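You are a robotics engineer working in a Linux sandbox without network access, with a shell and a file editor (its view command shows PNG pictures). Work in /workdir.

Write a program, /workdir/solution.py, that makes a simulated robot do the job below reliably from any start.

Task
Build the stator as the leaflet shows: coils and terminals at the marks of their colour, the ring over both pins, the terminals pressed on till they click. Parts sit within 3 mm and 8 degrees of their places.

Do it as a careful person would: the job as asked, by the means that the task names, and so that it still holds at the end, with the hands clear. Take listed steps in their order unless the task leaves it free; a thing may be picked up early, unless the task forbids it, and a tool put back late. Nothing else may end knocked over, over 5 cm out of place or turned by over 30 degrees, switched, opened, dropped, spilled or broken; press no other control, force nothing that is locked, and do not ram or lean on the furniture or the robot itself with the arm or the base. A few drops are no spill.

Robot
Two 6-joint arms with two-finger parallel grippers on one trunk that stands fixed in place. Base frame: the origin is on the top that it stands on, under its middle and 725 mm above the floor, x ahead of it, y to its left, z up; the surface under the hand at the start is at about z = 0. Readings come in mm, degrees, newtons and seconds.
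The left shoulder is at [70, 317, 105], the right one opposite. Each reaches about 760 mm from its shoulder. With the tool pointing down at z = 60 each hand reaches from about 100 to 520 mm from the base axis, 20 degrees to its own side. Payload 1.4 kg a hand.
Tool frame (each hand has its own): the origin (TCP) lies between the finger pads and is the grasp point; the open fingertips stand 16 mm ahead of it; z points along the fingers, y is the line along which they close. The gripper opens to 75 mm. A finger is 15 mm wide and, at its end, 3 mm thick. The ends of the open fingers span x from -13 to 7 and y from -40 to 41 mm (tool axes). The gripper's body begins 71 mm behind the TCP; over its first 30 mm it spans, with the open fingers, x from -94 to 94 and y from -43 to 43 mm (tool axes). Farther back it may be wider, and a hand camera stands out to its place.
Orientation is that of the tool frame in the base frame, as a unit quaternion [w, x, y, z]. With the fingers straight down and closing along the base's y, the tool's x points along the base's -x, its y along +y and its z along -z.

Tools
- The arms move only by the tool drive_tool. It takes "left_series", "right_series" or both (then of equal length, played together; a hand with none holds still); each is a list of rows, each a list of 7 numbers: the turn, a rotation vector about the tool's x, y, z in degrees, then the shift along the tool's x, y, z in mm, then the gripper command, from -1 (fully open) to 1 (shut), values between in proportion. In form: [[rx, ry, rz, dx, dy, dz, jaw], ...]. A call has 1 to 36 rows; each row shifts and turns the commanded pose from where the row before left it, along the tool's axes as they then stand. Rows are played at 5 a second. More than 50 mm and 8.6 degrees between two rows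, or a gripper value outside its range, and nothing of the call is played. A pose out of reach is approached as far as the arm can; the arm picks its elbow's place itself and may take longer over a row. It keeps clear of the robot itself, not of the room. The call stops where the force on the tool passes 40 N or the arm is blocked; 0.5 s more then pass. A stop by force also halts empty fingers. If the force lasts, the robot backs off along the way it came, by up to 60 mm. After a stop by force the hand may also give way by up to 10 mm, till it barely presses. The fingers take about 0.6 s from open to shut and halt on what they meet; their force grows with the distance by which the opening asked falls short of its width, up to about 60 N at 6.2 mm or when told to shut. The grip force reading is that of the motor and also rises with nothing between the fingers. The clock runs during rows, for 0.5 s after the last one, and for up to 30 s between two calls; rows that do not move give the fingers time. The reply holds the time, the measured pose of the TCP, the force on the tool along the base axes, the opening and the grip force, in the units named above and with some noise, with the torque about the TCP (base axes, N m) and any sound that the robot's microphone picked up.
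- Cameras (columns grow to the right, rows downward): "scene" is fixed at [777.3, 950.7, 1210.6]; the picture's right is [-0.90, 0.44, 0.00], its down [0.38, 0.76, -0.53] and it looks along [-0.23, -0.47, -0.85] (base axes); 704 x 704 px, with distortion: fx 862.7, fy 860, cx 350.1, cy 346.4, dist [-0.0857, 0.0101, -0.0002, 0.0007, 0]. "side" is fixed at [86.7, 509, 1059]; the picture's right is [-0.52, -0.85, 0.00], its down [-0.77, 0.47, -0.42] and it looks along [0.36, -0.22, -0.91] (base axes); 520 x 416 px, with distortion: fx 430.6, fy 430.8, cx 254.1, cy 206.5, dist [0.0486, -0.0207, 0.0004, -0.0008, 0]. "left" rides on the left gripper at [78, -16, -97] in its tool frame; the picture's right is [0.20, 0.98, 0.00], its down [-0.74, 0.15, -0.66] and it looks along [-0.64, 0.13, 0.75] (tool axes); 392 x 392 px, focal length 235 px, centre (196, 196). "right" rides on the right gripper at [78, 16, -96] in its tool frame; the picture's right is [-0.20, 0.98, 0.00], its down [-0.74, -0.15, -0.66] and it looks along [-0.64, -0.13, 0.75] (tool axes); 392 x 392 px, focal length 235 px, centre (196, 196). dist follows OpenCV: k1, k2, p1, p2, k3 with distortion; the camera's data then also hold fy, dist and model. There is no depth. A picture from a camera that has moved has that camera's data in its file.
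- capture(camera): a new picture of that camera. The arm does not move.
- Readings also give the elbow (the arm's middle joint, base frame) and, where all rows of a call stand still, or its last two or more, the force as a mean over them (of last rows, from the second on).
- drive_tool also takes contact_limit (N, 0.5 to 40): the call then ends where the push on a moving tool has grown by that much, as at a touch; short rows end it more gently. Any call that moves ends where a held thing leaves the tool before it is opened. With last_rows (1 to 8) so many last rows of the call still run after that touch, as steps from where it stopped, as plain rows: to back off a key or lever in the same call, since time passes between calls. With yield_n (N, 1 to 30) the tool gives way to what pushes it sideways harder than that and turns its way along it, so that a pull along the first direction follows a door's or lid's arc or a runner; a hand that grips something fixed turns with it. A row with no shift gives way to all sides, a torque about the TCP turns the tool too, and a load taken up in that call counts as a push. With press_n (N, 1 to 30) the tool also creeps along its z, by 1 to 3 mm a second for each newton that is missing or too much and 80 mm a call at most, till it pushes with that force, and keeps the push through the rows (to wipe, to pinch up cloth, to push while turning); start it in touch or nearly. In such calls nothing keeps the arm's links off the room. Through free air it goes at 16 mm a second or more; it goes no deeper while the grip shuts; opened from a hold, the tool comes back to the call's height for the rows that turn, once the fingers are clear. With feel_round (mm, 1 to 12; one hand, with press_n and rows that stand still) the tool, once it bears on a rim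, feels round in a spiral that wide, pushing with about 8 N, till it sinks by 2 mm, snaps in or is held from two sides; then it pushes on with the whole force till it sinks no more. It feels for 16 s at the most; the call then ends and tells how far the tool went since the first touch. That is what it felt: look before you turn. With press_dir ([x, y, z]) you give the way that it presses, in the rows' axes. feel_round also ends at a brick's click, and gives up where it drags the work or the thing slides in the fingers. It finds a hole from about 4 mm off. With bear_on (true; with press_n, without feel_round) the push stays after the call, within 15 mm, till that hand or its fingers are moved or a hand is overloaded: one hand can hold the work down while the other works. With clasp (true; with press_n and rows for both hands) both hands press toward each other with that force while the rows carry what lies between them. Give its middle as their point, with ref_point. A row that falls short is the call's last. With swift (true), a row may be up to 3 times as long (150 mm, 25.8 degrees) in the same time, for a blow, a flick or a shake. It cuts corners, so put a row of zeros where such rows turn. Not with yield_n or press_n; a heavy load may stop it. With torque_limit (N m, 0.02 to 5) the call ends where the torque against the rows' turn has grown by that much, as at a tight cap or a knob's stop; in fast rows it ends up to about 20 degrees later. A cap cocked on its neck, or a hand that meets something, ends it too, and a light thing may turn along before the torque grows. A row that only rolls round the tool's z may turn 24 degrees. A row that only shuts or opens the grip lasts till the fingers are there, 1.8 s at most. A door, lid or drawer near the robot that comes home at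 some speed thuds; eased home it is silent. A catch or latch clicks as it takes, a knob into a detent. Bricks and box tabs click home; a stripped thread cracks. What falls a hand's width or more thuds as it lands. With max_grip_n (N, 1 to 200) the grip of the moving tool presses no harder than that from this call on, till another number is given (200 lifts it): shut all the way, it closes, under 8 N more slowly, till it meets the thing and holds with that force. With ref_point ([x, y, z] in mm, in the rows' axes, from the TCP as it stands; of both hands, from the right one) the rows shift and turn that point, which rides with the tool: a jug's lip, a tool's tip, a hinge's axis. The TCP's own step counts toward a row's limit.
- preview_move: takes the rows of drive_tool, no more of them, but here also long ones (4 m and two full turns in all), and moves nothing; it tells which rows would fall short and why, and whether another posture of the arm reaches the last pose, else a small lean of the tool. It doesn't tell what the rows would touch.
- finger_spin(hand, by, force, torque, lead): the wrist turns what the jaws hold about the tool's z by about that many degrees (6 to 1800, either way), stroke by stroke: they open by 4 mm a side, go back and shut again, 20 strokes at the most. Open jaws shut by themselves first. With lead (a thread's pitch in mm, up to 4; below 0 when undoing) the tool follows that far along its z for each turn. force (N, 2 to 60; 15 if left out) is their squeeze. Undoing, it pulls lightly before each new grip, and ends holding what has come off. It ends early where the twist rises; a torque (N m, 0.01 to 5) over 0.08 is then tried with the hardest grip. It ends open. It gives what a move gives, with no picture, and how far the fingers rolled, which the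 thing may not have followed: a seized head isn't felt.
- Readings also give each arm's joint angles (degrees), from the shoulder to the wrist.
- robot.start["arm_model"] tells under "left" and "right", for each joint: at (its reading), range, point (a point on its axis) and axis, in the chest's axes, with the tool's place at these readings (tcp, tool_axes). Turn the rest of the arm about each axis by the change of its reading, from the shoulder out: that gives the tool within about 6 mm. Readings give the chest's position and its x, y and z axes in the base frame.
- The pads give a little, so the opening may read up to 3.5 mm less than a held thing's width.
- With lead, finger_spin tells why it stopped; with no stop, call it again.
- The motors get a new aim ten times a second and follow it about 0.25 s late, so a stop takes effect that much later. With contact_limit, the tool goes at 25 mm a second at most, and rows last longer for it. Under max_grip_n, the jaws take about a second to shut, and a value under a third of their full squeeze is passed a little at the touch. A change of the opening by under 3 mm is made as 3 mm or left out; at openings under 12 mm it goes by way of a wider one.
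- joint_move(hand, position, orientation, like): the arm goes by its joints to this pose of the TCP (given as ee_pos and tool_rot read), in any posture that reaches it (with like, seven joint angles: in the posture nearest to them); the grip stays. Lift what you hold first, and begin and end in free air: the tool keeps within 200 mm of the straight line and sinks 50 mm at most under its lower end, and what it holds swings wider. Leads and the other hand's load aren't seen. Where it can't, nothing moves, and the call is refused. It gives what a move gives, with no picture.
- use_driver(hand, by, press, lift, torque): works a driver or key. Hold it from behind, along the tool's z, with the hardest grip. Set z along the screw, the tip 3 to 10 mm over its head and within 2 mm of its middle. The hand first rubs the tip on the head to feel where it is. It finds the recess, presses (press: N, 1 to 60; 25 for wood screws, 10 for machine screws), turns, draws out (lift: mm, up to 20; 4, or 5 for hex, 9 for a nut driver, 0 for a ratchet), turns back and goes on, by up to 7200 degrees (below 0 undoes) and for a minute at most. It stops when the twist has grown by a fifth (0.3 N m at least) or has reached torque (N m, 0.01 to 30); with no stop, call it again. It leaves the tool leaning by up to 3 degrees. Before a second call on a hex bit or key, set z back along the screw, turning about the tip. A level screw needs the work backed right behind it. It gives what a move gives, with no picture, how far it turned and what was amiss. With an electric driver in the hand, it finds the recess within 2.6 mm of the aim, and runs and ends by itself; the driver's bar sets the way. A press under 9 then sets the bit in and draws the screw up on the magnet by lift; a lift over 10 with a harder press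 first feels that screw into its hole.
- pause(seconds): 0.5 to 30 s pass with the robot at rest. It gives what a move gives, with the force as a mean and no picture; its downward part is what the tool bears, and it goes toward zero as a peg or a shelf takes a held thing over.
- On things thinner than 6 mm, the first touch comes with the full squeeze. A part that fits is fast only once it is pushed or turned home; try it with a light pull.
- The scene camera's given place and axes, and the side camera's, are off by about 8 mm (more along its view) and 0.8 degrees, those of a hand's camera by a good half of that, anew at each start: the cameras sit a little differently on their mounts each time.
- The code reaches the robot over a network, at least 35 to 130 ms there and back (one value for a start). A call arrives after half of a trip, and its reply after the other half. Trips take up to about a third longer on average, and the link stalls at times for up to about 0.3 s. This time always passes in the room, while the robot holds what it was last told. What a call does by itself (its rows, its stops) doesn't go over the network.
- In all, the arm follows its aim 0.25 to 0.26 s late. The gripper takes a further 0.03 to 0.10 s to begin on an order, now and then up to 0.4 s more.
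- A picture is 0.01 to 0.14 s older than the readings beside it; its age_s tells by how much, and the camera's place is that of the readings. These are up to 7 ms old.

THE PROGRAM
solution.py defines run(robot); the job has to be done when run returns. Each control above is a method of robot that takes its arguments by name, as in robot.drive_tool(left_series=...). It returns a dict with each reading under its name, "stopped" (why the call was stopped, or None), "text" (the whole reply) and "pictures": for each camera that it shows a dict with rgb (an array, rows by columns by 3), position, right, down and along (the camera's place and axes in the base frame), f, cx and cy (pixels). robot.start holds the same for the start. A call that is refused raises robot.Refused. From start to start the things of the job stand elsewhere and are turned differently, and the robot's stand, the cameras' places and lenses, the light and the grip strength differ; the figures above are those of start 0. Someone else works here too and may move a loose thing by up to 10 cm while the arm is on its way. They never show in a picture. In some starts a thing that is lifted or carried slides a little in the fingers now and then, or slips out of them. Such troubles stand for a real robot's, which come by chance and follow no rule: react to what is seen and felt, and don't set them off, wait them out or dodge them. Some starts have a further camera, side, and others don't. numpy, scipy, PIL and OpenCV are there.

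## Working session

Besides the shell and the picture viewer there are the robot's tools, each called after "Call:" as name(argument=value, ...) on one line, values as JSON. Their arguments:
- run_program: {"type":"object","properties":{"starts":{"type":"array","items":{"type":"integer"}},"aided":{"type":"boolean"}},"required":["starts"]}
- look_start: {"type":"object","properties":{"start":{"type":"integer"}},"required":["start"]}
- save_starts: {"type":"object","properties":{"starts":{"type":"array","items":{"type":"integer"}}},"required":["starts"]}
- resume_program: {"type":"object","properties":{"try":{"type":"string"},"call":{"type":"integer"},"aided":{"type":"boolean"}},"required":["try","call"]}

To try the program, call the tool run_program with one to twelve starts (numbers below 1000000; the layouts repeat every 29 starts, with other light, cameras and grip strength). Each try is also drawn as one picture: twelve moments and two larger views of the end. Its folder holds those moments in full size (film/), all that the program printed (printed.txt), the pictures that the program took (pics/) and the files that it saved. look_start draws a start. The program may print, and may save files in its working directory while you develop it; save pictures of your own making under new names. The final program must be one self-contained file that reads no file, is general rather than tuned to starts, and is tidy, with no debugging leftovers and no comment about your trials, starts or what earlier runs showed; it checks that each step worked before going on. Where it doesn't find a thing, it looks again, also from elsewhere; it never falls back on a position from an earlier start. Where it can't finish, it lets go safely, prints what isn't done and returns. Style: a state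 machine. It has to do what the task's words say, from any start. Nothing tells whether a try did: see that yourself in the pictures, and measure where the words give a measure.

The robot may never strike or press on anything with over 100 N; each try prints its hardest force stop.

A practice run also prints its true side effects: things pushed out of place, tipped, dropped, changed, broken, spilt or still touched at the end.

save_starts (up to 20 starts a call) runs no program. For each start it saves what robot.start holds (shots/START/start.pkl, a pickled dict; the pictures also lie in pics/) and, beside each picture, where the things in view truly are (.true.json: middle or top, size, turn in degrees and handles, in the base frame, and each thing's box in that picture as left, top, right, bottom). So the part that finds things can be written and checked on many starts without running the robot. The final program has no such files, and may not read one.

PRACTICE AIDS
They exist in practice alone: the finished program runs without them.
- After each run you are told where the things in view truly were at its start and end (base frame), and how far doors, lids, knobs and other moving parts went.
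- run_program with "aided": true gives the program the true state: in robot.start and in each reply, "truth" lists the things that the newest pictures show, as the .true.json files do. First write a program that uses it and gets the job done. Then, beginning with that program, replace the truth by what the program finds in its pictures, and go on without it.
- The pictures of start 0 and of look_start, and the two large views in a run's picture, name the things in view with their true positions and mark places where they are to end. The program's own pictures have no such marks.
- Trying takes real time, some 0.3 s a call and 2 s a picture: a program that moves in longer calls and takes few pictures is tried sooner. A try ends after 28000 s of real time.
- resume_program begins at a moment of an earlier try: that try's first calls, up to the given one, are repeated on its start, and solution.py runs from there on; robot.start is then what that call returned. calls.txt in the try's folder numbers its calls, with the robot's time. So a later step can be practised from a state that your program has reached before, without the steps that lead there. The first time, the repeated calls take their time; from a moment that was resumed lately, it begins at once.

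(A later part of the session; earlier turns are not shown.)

View /workdir/v/a.png

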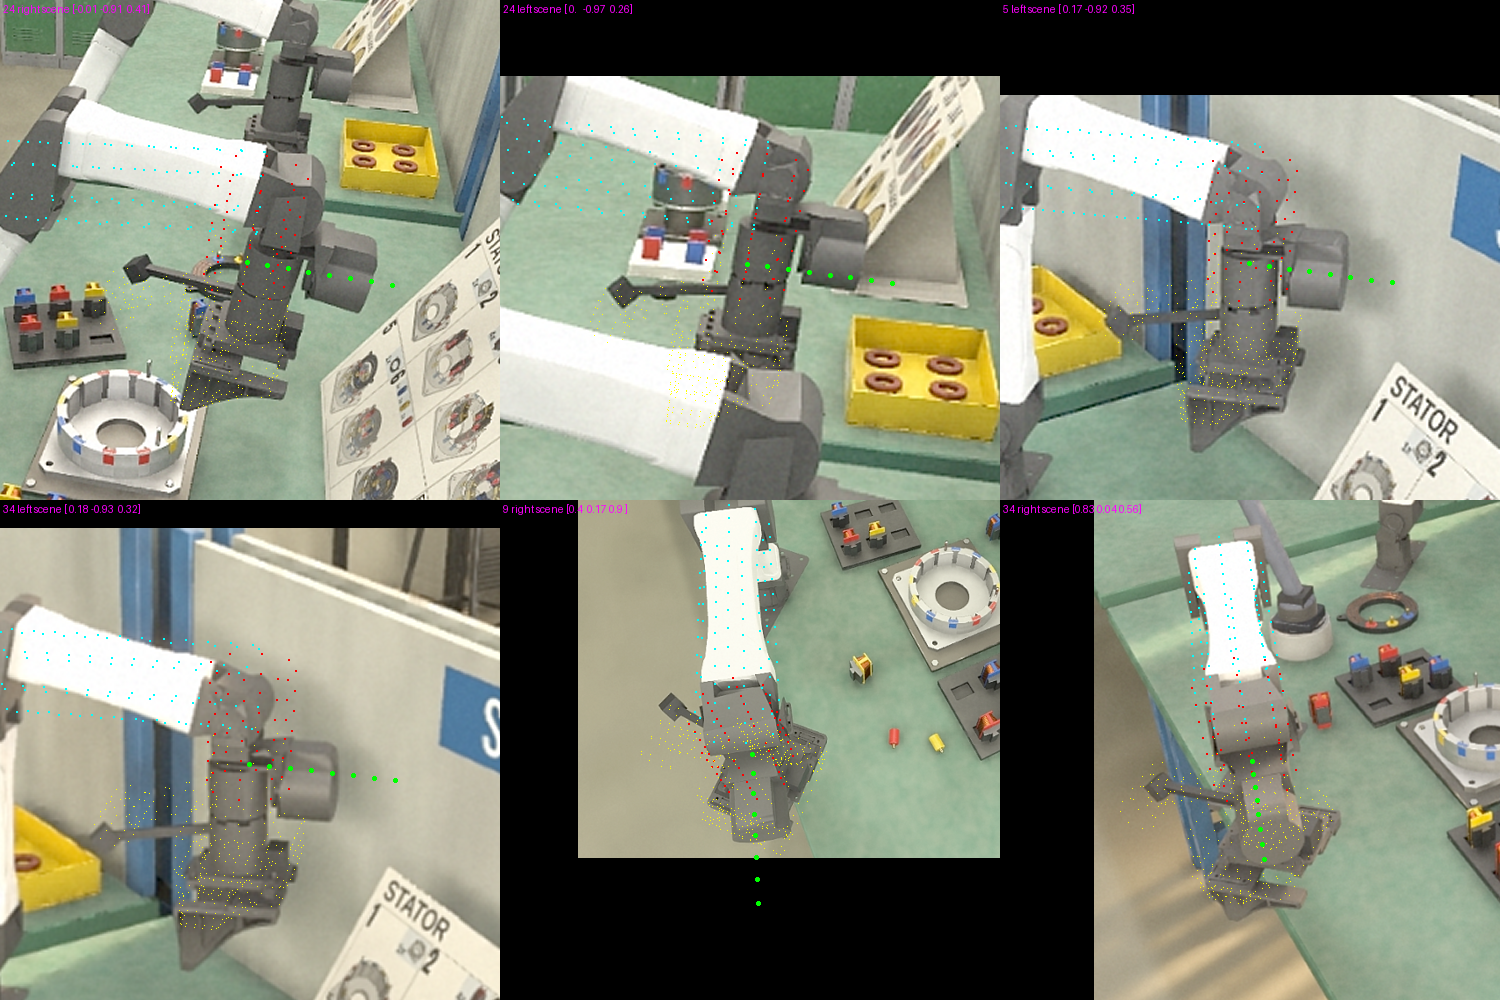

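```bash
cd /workdir; wc -l src/*.py; cat src/i_planning.py
```

```text
    91 src/a_geometry.py
    84 src/b_shape.py
   105 src/c_models.py
   261 src/d_view.py
    69 src/e_kinematics.py
   179 src/f_arm.py
   283 src/g_finding.py
   162 src/h_world.py
   340 src/i_planning.py
   327 src/j_worker.py
   513 src/k_job.py
  2414 total
# ---------------------------------------------------------------------------------------------- planning


def skin(corners, spacing):
    """Points along the edges of a block."""
    return Shape([(corners, DARK)], spacing).edges[:, 0]


def tube(start, end, radius):
    start, end = np.array(start, float), np.array(end, float)
    across = np.linalg.svd([end - start])[2][1:]
    rim = np.array([polar(radius, angle)[:2] for angle in range(0, 360, 45)]) @ across
    return (np.linspace(start, end, int(norm(end - start) / 22) + 2)[:, None] + rim).reshape(-1, 3)


@lru_cache(None)
def tip_points(width):
    return np.vstack([skin(corners, 3) for corners, _ in finger_shape(width).blocks[::3]])


@lru_cache(None)
def hand_points(width):
    """The hand without its fingertips, with the camera on its stalk on either side."""
    fins = [skin(corners, 10) for index, (corners, _) in enumerate(finger_shape(width).blocks) if index % 3]
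    heels = [skin(box(-92, 8, side * width / 2, side * (width / 2 + 25), -70, -51), 14) for side in (-1, 1)]
    return np.vstack([*fins, *heels, skin(box(-96, 14, -46, 46, -101, -64), 14),
                      tube([-44, 0, -100], [-44, 0, -190], 34),
                      tube([-10, 0, -135], [70, 0, -105], 14), tube([78, -30, -100], [78, 30, -100], 20)])


LINK_POINTS = {2: tube([0, 0, 0], [245, 0, 60], 40), 3: tube([0, 0, 20], [0, 0, -95], 40)}

# The robot keeps balls about its hand (middle and radius in the left tool's frame) off the cores of both feet and of
# the arm's shoulder and upper arm (middle and half size in their own frames).
HAND_BALLS = np.array([[78, -16, -122, 57], [0, 37, -4, 49], [0, -40, 1, 45], [-3, 51, -61, 52], [-6, -43, -58, 60],
                       [-53, 0, -66, 101]])
BODY_CORES = np.array([[[1, 0, -94], [4, 74, 31]]] * 2 + [[[4, -4, -2], [24, 0, 7]], [[-8, 5, 146], [17, 0, 134]]])


def self_depth(arm, joints, load=None):
    """How deep the hand and the points of its load dip into the robot's own room; barred postures count as such too."""
    links, mirror = link_poses(arm.base, joints), [1, np.sign(arm.base[1]), 1]
    balls = np.c_[HAND_BALLS[:, :3] * mirror, HAND_BALLS[:, 3]]
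    balls = balls if load is None else np.vstack([balls, np.c_[load, np.full(len(load), 40)]])
    depths = [20 - 4 * norm((joints - barred) * [1, 1, 1, 0.5, 0.5, 0.3], axis=-1) for barred in arm.barred]
    for frame, (middle, half) in zip((shift(arm.base * [1, -1, 1]), shift(arm.base), *links), BODY_CORES):
        poses = shift(-middle * mirror) @ inverse(frame) @ links[-1] @ TOOL
        local = balls[:, :3] @ np.swapaxes(poses[..., :3, :3], -1, -2) + poses[..., None, :3, 3]
        depths.append((balls[:, 3] - norm((abs(local) - half).clip(0), axis=-1)).max(-1))
    return np.max(depths, 0)


def arm_depth(arm, obstacles, joints, width, level):
    """How deep the arm without its fingertips dips into the obstacles."""
    links = link_poses(arm.base, joints)
    depths = [obstacles.depth(links[link], own, 3) + 10 for link, own in LINK_POINTS.items()]
    return np.max([*depths, obstacles.depth(arm.hand_pose(joints), hand_points(round(width)), level) + 3 * level], 0)


def front_points(width, load):
    return np.vstack([tip_points(round(width))[::3], *([] if load is None else [load])])


def travel_depths(arm, obstacles, joints, width, load):
    """How deep the arm and its load dip into each of the margins that are kept in travel, along the last axis."""
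    hand, links = arm.hand_pose(joints), link_poses(arm.base, joints)
    front, rest = front_points(width, load), hand_points(round(width))
    depths = [obstacles.depth(hand, points, level) + 14 for points in (front, rest) for level in (1, 2, 3)]
    depths += [obstacles.depth(links[link], own, 3) + 14 for link, own in LINK_POINTS.items()]
    return np.stack([*depths, self_depth(arm, joints, load) + 18], -1)


def flying_height(arm, joints, width, load):
    upward = arm.hand_pose(joints)[..., 2, :]
    return (upward[..., :3] @ front_points(width, load).T).min(-1) + upward[..., 3]


# A height that clears even the parts that aren't known, and the shoulder, elbow and wrist angles of some high postures.
CRUISE = 68
FOLDS = np.array([[-14, 106, 84], [4, 88, 84], [-15, 85, 70], [-10, 60, 80]])


def plan_path(arm, obstacles, goal, width, load, leeway, swerves):
    """A path of joint angles to the goal that is as clear as its ends but for the leeway, or None.

    It leads by way of raised postures; each of the swerves shifts one of these, for a further posture.
    """
    start = arm.aim
    ends = np.array([start, goal])
    end_depths = travel_depths(arm, obstacles, ends, width, load).clip(0)
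    end_heights = flying_height(arm, ends, width, load)
    end_places = arm.hand_pose(ends)[:, None, :2, 3]

    @lru_cache(None)
    def clear(a, b):
        line = np.linspace(stops[a], stops[b], int(abs(stops[b] - stops[a]) @ [0.7, 0.7, 0.7, 0.5, 0.5, 0.2]) + 2)
        slopes = end_heights[:, None] + 0.5 * norm(arm.hand_pose(line)[:, :2, 3] - end_places, axis=-1) - 5
        return ((flying_height(arm, line, width, load) > slopes.min(0).clip(None, CRUISE)).all()
                and (travel_depths(arm, obstacles, line, width, load)
                     < np.maximum(end_depths[0] * (a == 0), end_depths[1] * (b == 1)) + leeway).all())

    def lifted(joints):
        straight = [arm.joints_for(raised(arm.hand_pose(joints), height)) for height in (25, 55, 90)]
        return straight + [joints - [0, *lift, 0, 0] for lift in ([4, 2, 0], [10, 4, -4], [18, 8, -5])]

    stops = [start, goal, *lifted(start), *lifted(goal)]
    stops += [np.array([end[0], *fold, 0, roll]) for end in (start, goal) for fold in FOLDS
              for roll in (end[5], (start[5] + goal[5]) / 2)]
    stops += [joints + swerve for joints, swerve in zip(itertools.cycle(stops[2:]), swerves)]
    stops = stops[:2] + [joints for joints in stops[2:] if slack(joints) > 1
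                         and (travel_depths(arm, obstacles, joints, width, load) < end_depths.min(0) + leeway).all()]
    queue, done = [(0, 0, [0])], set()
    while queue:
        _, length, path = heapq.heappop(queue)
        last = path[-1]
        if last not in done and (last == 0 or clear(path[-2], last)):
            if last == 1:
                return [stops[index] for index in path[1:]]
            done.add(last)
            for index in set(range(len(stops))) - done:
                step, rest = (norm((stops[index] - stops[other]) * [1, 1, 1, 1, 1, 0.5]) for other in (last, 1))
                heapq.heappush(queue, (length + step + 3 + rest, length + step + 3, path + [index]))
    return None


@dataclass(eq=False)
class Grasp:
    """The hand's pose in a part's frame, the part's width there, and what speaks against it."""
    pose: np.ndarray
    width: float
    cost: float
    final: bool


def pinches(point, closing, towards, leans, depth, width, cost=0.0, final=()):
    """Grasps that shut along closing on a point, depth from the tips; they point at towards, leaned about closing."""
    grasps = []
    for lean, flip in itertools.product(leans, (1, -1)):
        pose = shift(point)
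        along = apply(turn(lean * np.array(closing)), towards)
        pose[:3, :3] = np.transpose([np.cross(flip * np.array(closing), along), flip * np.array(closing), along])
        grasps.append(Grasp(pose @ shift([-0.6, 0, depth - 16]), width, cost, lean in final))
    return grasps


@lru_cache(None)
def grasps_of(kind):
    """All ways to hold a part; it can be fitted with the final ones."""
    if kind == "terminal":
        return (pinches([0, 0, 0.5], Y, -Z, (0, 12), 4.5, 15, final=(0, 12))
                + pinches([0, 0, 0.5], Y, -Z, (45, 50, 55, 65, 75, 90, 105, 115, 125, 135), 3.5, 15)
                + pinches([0, 0, 0], Z, -X, (0,), 4, 28, 2))
    if kind == "ring":
        grasps = [grasp for angle in range(-240, 91, 15) if not 30 < angle % 360 < 150
                  for grasp in pinches(polar(51, angle, 6.5), polar(1, angle), -Z, (0, -15, 15, -28, 28, -40, 40), 4,
                                       22, abs(angle + 75) / 40, (0, -15, 15) if abs(angle + 75) < 50 else ())]
        # A finger that leans far toward its heel would land on the ring.
        return [grasp for grasp in grasps if grasp.pose[2, 0] < 0.3]
    around = range(-180, 180, 15)
    return (pinches([-5.2, 0, 21.5], X, -Z, range(-60, 61, 10), 5, 18.6, final=(-10, 0, 10))
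            + pinches([3.1, 0, 20.5], Y, -Z, range(-40, 41, 10), 5, 28.8, 1.5)
            + pinches([0, 0, 4], X, -Z, [lean for lean in around if 40 < abs(lean) < 140], 5, 35, 1)
            + pinches([9, 0, 4], Y, -Z, [lean for lean in around if 40 < abs(lean) < 140], 5, 32.6, 1)
            + pinches([-5.2, 0, -21.5], X, Z, range(-45, 46, 15), 4, 18.6, 1)
            + pinches([-13.5, 0, 0], Y, X, range(-45, 46, 15), 3, 21, 2)
            + pinches([3.1, 0, 0], Y, X, range(-45, 46, 15), 2, 29, 3)
            + pinches([3.1, 0, 0], Z, X, around[::2], 3, 51, 3))


# How high the hand hovers over a grasp, and by how much it is wider than the part there.
HOVER, SPARE = 32, 14


def grasp_costs(arm, obstacles, poses, grasps, spare=SPARE):
    """The cost of each grasp on a part in each pose, with the fingers spare mm wider; infinite where it can't be."""
    hands = poses[:, None] @ np.array([grasp.pose for grasp in grasps])
    leans = np.degrees(np.arccos(np.clip(-hands[..., 2, 2], -1, 1)))
    costs = (leans / 35) ** 2 + 20 * ramp(abs(hands[..., 2, 1]), 0.3, 0.7) + [grasp.cost for grasp in grasps]
    costs[(leans > 80) | (abs(hands[..., 2, 1]) > 0.7)] = np.inf
    some = np.isfinite(costs)
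    joints, room, crowding = np.zeros((*costs.shape, 6)), np.zeros(costs.shape), np.zeros(costs.shape)
    joints[some], hovering = arm.joints_for(hands[some]), arm.joints_for(raised(hands[some], HOVER))
    room[some] = np.minimum(slack(joints[some]), slack(hovering) + 1)
    crowding[some] = np.maximum(self_depth(arm, joints[some]), self_depth(arm, hovering))
    costs += np.where((room > 3) & (crowding < 8), ramp(room, 10, 3) + 10 * ramp(crowding, -25, 8) ** 3, np.inf)
    widths = np.array([round(grasp.width + spare) for grasp in grasps])
    for width in set(widths):
        some = np.isfinite(costs) & (widths == width)
        if some.any():
            tips = [obstacles.depth(hands[some], tip_points(width), level) for level in (0, 1, 2)]
            rest = [arm_depth(arm, obstacles, joints[some], width, level) for level in (1, 2)]
            costs[some] += np.where((tips[0] > 1) | (rest[0] > 0), np.inf,
                                    2 * (tips[1] > 1) + 0.5 * (tips[2] > 1) + 3 * (rest[1] > 0))
    return costs


@dataclass
class Move:
    """Bring a part with a grasp to a pose, which is the goal of that index or else a stop on the way.

    Hand and opening say how the fingers come down on the part.
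    """
    grasp: Grasp
    pose: np.ndarray
    goal: int
    cost: float
    hand: np.ndarray = None
    opening: float = 0.0


def handiness(world, arm, obstacles, part):
    """For each cell of the bench: the room that a part has there, its distance from the arm, and how handy it is."""
    reach = norm(world.cells[..., :2] - arm.base[:2], axis=-1)
    standing = cv2.resize(obstacles.maps[0], reach.shape[::-1], interpolation=cv2.INTER_AREA) > 1
    needed = 80 if part.kind == "ring" else 26
    room = GROUND_CELL * cv2.distanceTransform(world.bare() & ~standing, cv2.DIST_L2, 5) - needed
    return room, reach, np.minimum(room, 70) + np.minimum(world.inland(), 180) / 3 - abs(reach - 320) / 5


def free_spots(world, arm, obstacles, part, count=6):
    """Bare places within easy reach where a part can be set down, spread over the bench."""
    room, reach, merit = handiness(world, arm, obstacles, part)
    swing = np.degrees(np.arctan2(*(world.cells[..., k] - arm.base[k] for k in (1, 0))))
    merit -= norm(world.cells - world.housing[:3, 3], axis=-1) / 12
    merit[(room < 10) | (reach < 200) | (reach > 480) | (abs(swing) > 125)] = -np.inf
    spots = []
    while len(spots) < count and np.isfinite(merit.max()):
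        spots.append(world.cells.reshape(-1, 3)[merit.argmax()])
        merit[norm(world.cells - spots[-1], axis=-1) < 70] = -np.inf
    return spots


def plan_move(world, arm, part, goals, direct=True, detours=True, favourite=None):
    """The first move of the cheapest way, with three stops at most, to bring a part to one of the goals; or None."""
    obstacles, grasps = Obstacles(world, part), grasps_of(part.kind)
    alike = part.pose @ spin(2, np.arange(0, 360, 10.0) if part.kind == "terminal" else np.zeros(1))
    hands = alike[:, None] @ np.array([grasp.pose for grasp in grasps])
    on_top = raised(alike, max(0, -part.lowest))
    wide, narrow = (grasp_costs(arm, obstacles, on_top, grasps, spare) for spare in (SPARE, SPARE / 2))
    starts = np.minimum(wide, narrow + 6) + np.arccos(np.clip(hands[..., :3, 0] @ arm.pose[:3, 0], -1, 1)) / 20
    misgivings = [sum((failed is grasp) + (failed.width == grasp.width) for failed in part.failed_grasps)
                  for grasp in grasps]
    start = starts.min(0) + 1.5 * np.subtract(misgivings, [grasp is favourite for grasp in grasps])
    ends = grasp_costs(arm, obstacles, goals, grasps, 5) + [0 if grasp.final else np.inf for grasp in grasps]
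    goal, grasp = np.unravel_index((start + ends).argmin(), ends.shape)
    pose, cost = goals[goal], start[grasp] + ends[goal, grasp] if direct else np.inf
    spots = free_spots(world, arm, obstacles, part) if detours and cost > 5 and np.isfinite(start.min()) else []
    if spots:
        ups = {"coil": [Z, *([] if part.pose[2, 2] > 0.9 else [part.pose[2, :3], *RESTS["coil"][1][:4]])],
               "terminal": [[0.16, 0, 1], X], "ring": [Z]}[part.kind]
        stops = np.array([[resting(part.shape, up, spot, range(0, 360, 20)) for spot in spots] for up in ups])
        leaving = grasp_costs(arm, obstacles, stops.reshape(-1, 4, 4), grasps) + 2
        taking = leaving.reshape(*stops.shape[:3], -1).copy()
        if part.kind == "terminal":
            taking[0] = taking[0].min(1, keepdims=True)
        taking = taking.reshape(leaving.shape)
        onward = (taking + ends.min(0)).min(1)
        for _ in range(2):
            onward = np.minimum(onward, (taking + (leaving + onward[:, None]).min(0)).min(1))
        totals = start + leaving + onward[:, None]
        if totals.min() < cost:
            stop, grasp = np.unravel_index(totals.argmin(), totals.shape)
            goal, pose, cost = None, stops.reshape(-1, 4, 4)[stop], totals.min()
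    chosen = starts[:, grasp].argmin(), grasp
    opening = grasps[grasp].width + (SPARE if wide[chosen] < narrow[chosen] + 6 else SPARE / 2)
    return Move(grasps[grasp], pose, goal, cost, hands[chosen], opening) if np.isfinite(cost) else None


def plan_rest(world, arm, part, grasp):
    """A move that sets the held part down on a bare place, or None."""
    obstacles = Obstacles(world, part)
    ups = [up for group in RESTS[part.kind] for up in group]
    ups += [part.pose[2, :3] * [1, 1, 0]] if part.kind == "terminal" else []
    stops = [resting(part.shape, up, spot, range(0, 360, 20)) for spot in free_spots(world, arm, obstacles, part)
             for up in ups if norm(up) > 0.5]
    if stops:
        stops = np.vstack(stops)
        costs = grasp_costs(arm, obstacles, stops, [grasp], 6)[:, 0] + 2 * (1 - stops[:, 2, 2])
        if np.isfinite(costs.min()):
            return Move(grasp, stops[costs.argmin()], None, costs.min())
    return None


RAKES = np.array([turn(yaw * Z) @ turn(-lean * Y) @ turn(roll * Z) @ FLIP @ shift([-0.6, 0, -16])
                  for lean in (*range(-20, 30, 10), *range(30, 67, 4)) for roll in range(-90, 91, 30)
                  for yaw in (-10, 0, 10)])


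def plan_stroke(arm, obstacles, others, part, stroke):
    """The hand's pose behind a part from which the shut fingertips can make the stroke, or None."""
    away = -stroke / norm(stroke)
    crest = part.place * [1, 1, 0] - 40 * (part.kind == "ring") * away
    steps = np.arange(4, 41, 3)
    hands = np.vstack([shift(crest + step * away) @ turn(bearing(part.place - arm.base) * Z) @ RAKES for step in steps])
    hands[:, 2, 3] += obstacles.depth(hands, tip_points(0), 1).clip(0) + 3.5
    tips, shifts = (hands @ [0.6, 0, 16, 1])[:, 2], np.array([shift(share * stroke) for share in (0, 0.5, 1)])
    joints = arm.joints_for(shifts[:, None] @ hands)
    low = tips < apply(part.pose, part.shape.middles)[:, 2].min() + 11
    keep = low & (slack(joints).min(0) > 1.5) & (self_depth(arm, joints).max(0) < -4)
    if keep.any():
        keep[keep] = ((arm_depth(arm, obstacles, joints[0, keep], 0, 1) < 0)
                      & (arm_depth(arm, others, joints[1:, keep], 0, 1).max(0) < 0))
    costs = np.where(keep, tips + abs(np.repeat(steps, len(RAKES)) - 26) / 12 + 6 * (1 + hands[:, 2, 2]), np.inf)
    return hands[costs.argmin()] if keep.any() else None


def plan_drag(world, arm, part):
    """The hand's pose and the stroke that rake a part to a handier place, or None."""
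    obstacles, others = Obstacles(world), Obstacles(world, part)
    _, reach, merit = handiness(world, arm, others, part)
    merit -= 2 * (abs(reach - 350) - 130).clip(0)
    strokes = []
    for angle in bearing(part.place - arm.base) + np.arange(0, 360, 15):
        steps = np.array([polar(length, angle) for length in range(20, 121 if part.kind == "ring" else 71, 10)])
        depths = others.depth(np.array([shift(step) @ part.pose for step in steps]), part.shape.edges[::6, 0], 1)
        steps = steps[:np.argmax(np.r_[depths, 99] > 5)]
        if len(steps):
            gains = at_cells(merit, part.place + steps) - at_cells(merit, part.place)
            strokes += [(gains.max(), steps[gains.argmax()])] if gains.max() > 0 else []
    for _, stroke in sorted(strokes, key=lambda item: -item[0]):
        hand = plan_stroke(arm, obstacles, others, part, stroke)
        if hand is not None:
            return hand, stroke
    return None


def slot_pose(slot):
    """A coil's pose in the housing's frame."""
    return turn(30 * slot * Z) @ shift([52.6, 0, FLOOR + 25.5])


def post_pose(colour):
    """A terminal's pose in the ring's frame."""
    return shift(polar(51, POSTS[colour], POST_TOP - COIL_TOP + 2))


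def idle_blocks(arm):
    links = link_poses(arm.base, arm.aim)
    points = {0: tube([0, 0, -105], [10, 0, 0], 48), 1: tube([0, 0, 0], [0, 0, 264], 42), **LINK_POINTS}
    return [apply(links[link], own) for link, own in points.items()] + [apply(arm.hand_pose(arm.aim), hand_points(40))]
```

```bash
cd /workdir; cat src/h_world.py; cat src/e_kinematics.py
```

```text
# ---------------------------------------------------------------------------------------------- the bench

MAP_LOW, MAP_HIGH = np.array([-400, -1152]), np.array([1008, 1152])
GROUND_CELL, HEIGHT_CELL = 8, 2


class World:
    """What is known of the bench: housing, leaflet, parts, the idle arm, and where the top is bare."""

    def __init__(self):
        self.housing = self.leaflet = self.stand = None
        self.parts, self.lost = [], []
        self.idle_arm = []
        cells = grid(*(np.arange(low, high, GROUND_CELL) + GROUND_CELL / 2 for low, high in zip(MAP_LOW, MAP_HIGH)))
        self.cells = np.dstack([cells, np.zeros(cells.shape[:2])])
        self.seen, self.green, self.blue, self.detail = np.zeros((4, *cells.shape[:2]), np.float32)

    def bodies(self, *but):
        fixed = [(housing_shape(), self.housing), (pins_shape(), self.housing), (leaflet_shape(6), self.leaflet)]
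        parts = [(part.shape, part.pose) for part in self.parts if part not in but]
        return [body for body in fixed if body[1] is not None] + parts

    def loose(self, kind, colour=None):
        return [part for part in self.parts if part.kind == kind and not part.placed and colour in (None, part.colour)]

    def observe(self, view, focus=None):
        """Brings the loose parts and the map of the top up to date. The part in focus is judged afresh."""
        for part in [part for part in self.parts if not part.placed]:
            own, scale = view.among(self.bodies(part)), view.scale(part.place)
            shown = own.shows(apply(part.pose, part.shape.edges[::8, 0]), 4).mean()
            if shown > 0.25 if part is focus else shown > 0.8 and scale > max(0.6, 0.8 * part.detail * part.sure):
                self.update(part, self.track(own, part, part is focus or scale > 1.2 * part.detail))
        if not any(part.kind == "ring" for part in self.parts):
            own = view.among(self.bodies(*self.loose("terminal")))
            self.add(own, identify_ring(own, self.spots(own)))
        tried = []
        while True:
            own = view.among(self.bodies())
            spots = [spot for spot in self.spots(own) if all(norm(spot[1] - pixel) > 6 for pixel in tried)]
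            if not spots:
                break
            tried.append(spots[0][1])
            self.add(own, identify(own, *spots[0]))
        self.map_ground(own)
        self.parts = [part for part in self.parts if part.sure or at_cells(self.inland(), part.place) > 0]

    def spots(self, view):
        return colour_spots(view.among([(labels_shape(), self.housing)]))

    @staticmethod
    def track(view, part, afresh):
        """The part as a view shows it near its last pose, or None."""
        poses = [nudge(part.pose, np.array([0, 0, 0, 0, 0, yaw])) for yaw in (0, -8, 8)]
        found = [sighted(view, replace(part, pose=match(view, part.shape, poses, 12)[0][1]))]
        if (afresh or not found[0].sure) and part.kind != "ring" and view.inside(view.project(part.place)):
            other = identify(view, part.colour, view.project(part.place))
            found += [other] if other and other.quality > 1.1 * found[0].quality else []
        return grounded(view, right_way_round(view, found[-1], part)) if found[-1].quality else None

    def update(self, part, found):
        """Takes over a new sighting of a part, or forgets the part if there is none."""
        if found:
            part.sure = found.sure or part.sure and found.kind == part.kind and norm(found.place - part.place) < 15
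            part.kind, part.pose = found.kind, found.pose
            part.detail, part.quality, part.evidence = found.detail, found.quality, found.evidence
        else:
            self.lose(part)

    def lose(self, part):
        """Forgets a part; if it was surely there, also the doubtful sightings that might be taken for it."""
        self.parts = [other for other in self.parts if other is not part
                      and (other.sure or not part.sure or other.colour != part.colour)]
        self.lost += [part.place] if part.sure else []

    def add(self, view, found):
        """Takes in the part that was found in a view, unless a better sighting stands in its place."""
        if found is None:
            return
        found = grounded(view, right_way_round(view, found))
        rivals = [part for part in self.parts if max(part.share_in(found), found.share_in(part)) > 0.15]
        if -12 < found.place[2] < 120 and all(not part.placed and part.quality < found.quality for part in rivals):
            self.parts = [part for part in self.parts if part not in rivals] + [found]
            if found.kind == "ring":
                self.forget_ground(found.place, found.shape.radius + 15)

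    def map_ground(self, view):
        """Adds to each cell how green and how blue it looks; the nearer a view, the more it counts."""
        looks = sample(np.dstack([view.likeness[..., TABLE], view.likeness[..., BLUE], view.uncovered()]),
                       view.project(self.cells))
        offsets = self.cells - view.pose[:3, 3]
        detail = looks[..., 2] * view.focal[0] * np.sqrt(abs(offsets[..., 2]) / norm(offsets, axis=-1) ** 3)
        self.detail = np.maximum(self.detail, detail)
        self.seen += detail ** 3
        self.green += detail ** 3 * looks[..., 0]
        self.blue += detail ** 3 * looks[..., 1]

    def forget_ground(self, place, radius):
        near = norm(self.cells[..., :2] - place[:2], axis=-1) < radius
        self.seen[near] = self.green[near] = self.blue[near] = 0

    def ground_heights(self):
        """Trays and plates count as low steps; a blue bin, and wide stretches not yet seen, as high ones."""
        def patches(mask):
            return cv2.morphologyEx(np.uint8(mask & (self.seen > 0.01)), cv2.MORPH_OPEN, np.ones((4, 4)), borderValue=0)

        clutter = patches(self.green < 0.3 * self.seen)
        tall = cv2.dilate(patches(self.blue > 0.5 * self.seen), np.ones((5, 5)))
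        unseen = cv2.morphologyEx(np.uint8(self.seen <= 0.01), cv2.MORPH_OPEN, np.ones((15, 15)))
        return np.max([12 * clutter, 80 * tall, 60 * unseen], 0).astype(np.float32)

    def bare(self):
        return cv2.medianBlur(np.uint8((self.seen > 0.01) & (self.green > 0.5 * self.seen)), 3)

    def inland(self):
        """For each cell, how far it lies within the outline of what was seen of the top."""
        top, bare = np.zeros(self.seen.shape, np.uint8), cv2.findNonZero(self.bare())
        if bare is not None:
            cv2.fillConvexPoly(top, cv2.convexHull(bare), 1)
        return GROUND_CELL * cv2.distanceTransform(top, cv2.DIST_L2, 5).clip(0, 100)


def at_cells(values, places):
    """What a map of the ground's cells holds at places."""
    columns, rows = (((places[..., k] - MAP_LOW[k]) // GROUND_CELL).astype(int).clip(0, size - 1)
                     for k, size in enumerate(values.shape[::-1]))
    return values[rows, columns]


class Obstacles:
    """The heights of all that stands on the bench, grown sideways by three margins."""

    MARGINS = (2, 8, 16)

    def __init__(self, world, *but):
        heights = cv2.resize(world.ground_heights(), None, None, *[GROUND_CELL / HEIGHT_CELL] * 2, cv2.INTER_NEAREST)
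        blocks = [apply(pose, corners) for shape, pose in world.bodies(*but) if pose is not world.leaflet
                  for corners, _ in shape.blocks]
        blocks += [apply(world.housing, box(-100, 100, -100, 100, 0, 10)),
                   apply(world.housing, box(-82, 82, -82, 82, 0, FLOOR))]
        blocks += [cylinder(53, 0, 47), cylinder(40, 0, 110), cylinder(28, 0, 900), *world.idle_arm]
        if world.leaflet is None:
            ahead = shift(world.housing[:3, 3]) @ turn(bearing(world.housing[:3, 3] - world.stand) * Z)
            blocks += [apply(ahead, box(90, 600, -600, 600, 0, 280))]
        else:
            blocks += [apply(world.leaflet, box(-200, 10 - 0.58 * z, -218, 218, 0, z + 20)) for z in range(0, 270, 20)]
        for corners in sorted(map(np.array, blocks), key=lambda corners: corners[:, 2].max()):
            outline = cv2.convexHull(np.int32(16 * ((corners[:, :2] - MAP_LOW) / HEIGHT_CELL - 0.5)))
            x, y, columns, rows = cv2.boundingRect(outline // 16)
            window = heights[max(y, 0):max(y + rows + 1, 0), max(x, 0):max(x + columns + 1, 0)]
            if window.size:
                layer = cv2.fillConvexPoly(np.zeros_like(window), outline - [16 * max(x, 0), 16 * max(y, 0)],
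                                           corners[:, 2].max(), shift=4)
                np.maximum(window, layer, out=window)
        self.maps = [heights] + [cv2.dilate(heights, cv2.getStructuringElement(cv2.MORPH_ELLIPSE, (margin + 1,) * 2))
                                 for margin in self.MARGINS]

    def depth(self, poses, points, level):
        """For each pose, how deep its points dip into the heights at worst; below zero they are clear."""
        world = np.float32(poses[..., :3, :3]) @ np.float32(points.T) + np.float32(poses[..., :3, 3:])
        columns, rows = (((world[..., k, :] - MAP_LOW[k]) / HEIGHT_CELL).astype(int).clip(0, size - 1)
                         for k, size in enumerate(self.maps[level].shape[::-1]))
        return (self.maps[level][rows, columns] - world[..., 2, :]).max(-1)
# ---------------------------------------------------------------------------------------------- kinematics

LOWEST = np.array([-148, -88, 2, -88, -88, -118.0])
HIGHEST = np.array([148, 118, 175, 88, 88, 118.0])
JOINT_AXES = (2, 1, 1, 1, 0, 2)
JOINT_ZEROS = (0, 0, 90, 90, 0, 0)
LINKS = ([20, 0, 0], [0, 0, 264], [245, 0, 60], [0, 0, -74], [0, 0, 0])
FLIP = np.diag([-1.0, 1, -1, 1])
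TOOL = FLIP @ shift([44, 0, 166.3])
MASSES = ((1, 1.5, [0, 0, 132]), (2, 1.0, [122, 0, 30]), (3, 0.45, [0, 0, -37]), (4, 0.4, [0, 0, 0]),
          (5, 0.7, [-5, 0, -70]))


def spin(axis, angles):
    """Turns about one coordinate axis, for any array of angles."""
    angles = np.radians(angles)
    poses = np.tile(np.eye(4), (*np.shape(angles), 1, 1))
    a, b = (axis + 1) % 3, (axis + 2) % 3
    poses[..., a, a] = poses[..., b, b] = np.cos(angles)
    poses[..., b, a], poses[..., a, b] = np.sin(angles), -np.sin(angles)
    return poses


def link_poses(base, joints):
    poses = [np.eye(4)]
    for k, offset in enumerate((base, *LINKS)):
        poses.append(poses[-1] @ shift(offset) @ spin(JOINT_AXES[k], joints[..., k] - JOINT_ZEROS[k]))
    return poses[1:]


def tool_pose(base, joints):
    return link_poses(base, joints)[-1] @ TOOL


def solve_joints(base, poses):
    """The joint angles that give tool poses, not a number where the arm is too short."""
    wrist = shift(-base) @ poses @ inverse(TOOL)
    swing = np.degrees(np.arctan2(wrist[..., 1, 3], wrist[..., 0, 3]))
    wrist = spin(2, -swing) @ wrist
    pitch = np.arctan2(wrist[..., 0, 2], wrist[..., 2, 2])
    x = wrist[..., 0, 3] - LINKS[3][2] * np.sin(pitch) - LINKS[0][0]
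    z = wrist[..., 2, 3] - LINKS[3][2] * np.cos(pitch)
    upper, fore = norm(LINKS[1]), norm(LINKS[2])
    cosine = (x ** 2 + z ** 2 - upper ** 2 - fore ** 2) / (2 * upper * fore)
    bend = np.arccos(np.where(abs(cosine) <= 1, cosine, np.nan))
    shoulder = np.arctan2(x, z) - np.arctan2(fore * np.sin(bend), upper + fore * cosine)
    elbow = bend + np.arctan2(LINKS[2][2], LINKS[2][0])
    rest = [shoulder, elbow, pitch + np.pi - shoulder - elbow, np.arcsin(np.clip(-wrist[..., 1, 2], -1, 1)),
            np.arctan2(wrist[..., 1, 0], wrist[..., 1, 1])]
    return np.stack([swing, *np.degrees(rest)], -1)


def slack(joints):
    """How many degrees the joints stay from their nearest limit; the elbow's lies short of the straight arm."""
    room = np.minimum(joints - LOWEST, HIGHEST - joints)
    room[..., 2] = np.minimum(room[..., 2], joints[..., 2] - 29)
    return np.nan_to_num(room.min(-1), nan=-99)


def gravity_torques(base, joints):
    """What the arm's own weight loads each joint with, in N m."""
    links = link_poses(base, joints)
    torques = np.zeros(np.shape(joints))
    for link, mass, middle in MASSES:
        place = (links[link] @ [*middle, 1])[..., :3]
        for k in range(1, link + 1):
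            lever = np.cross(links[k][..., :3, JOINT_AXES[k]], place - links[k][..., :3, 3])
            torques[..., k] -= 0.00981 * mass * lever[..., 2]
    return torques
```

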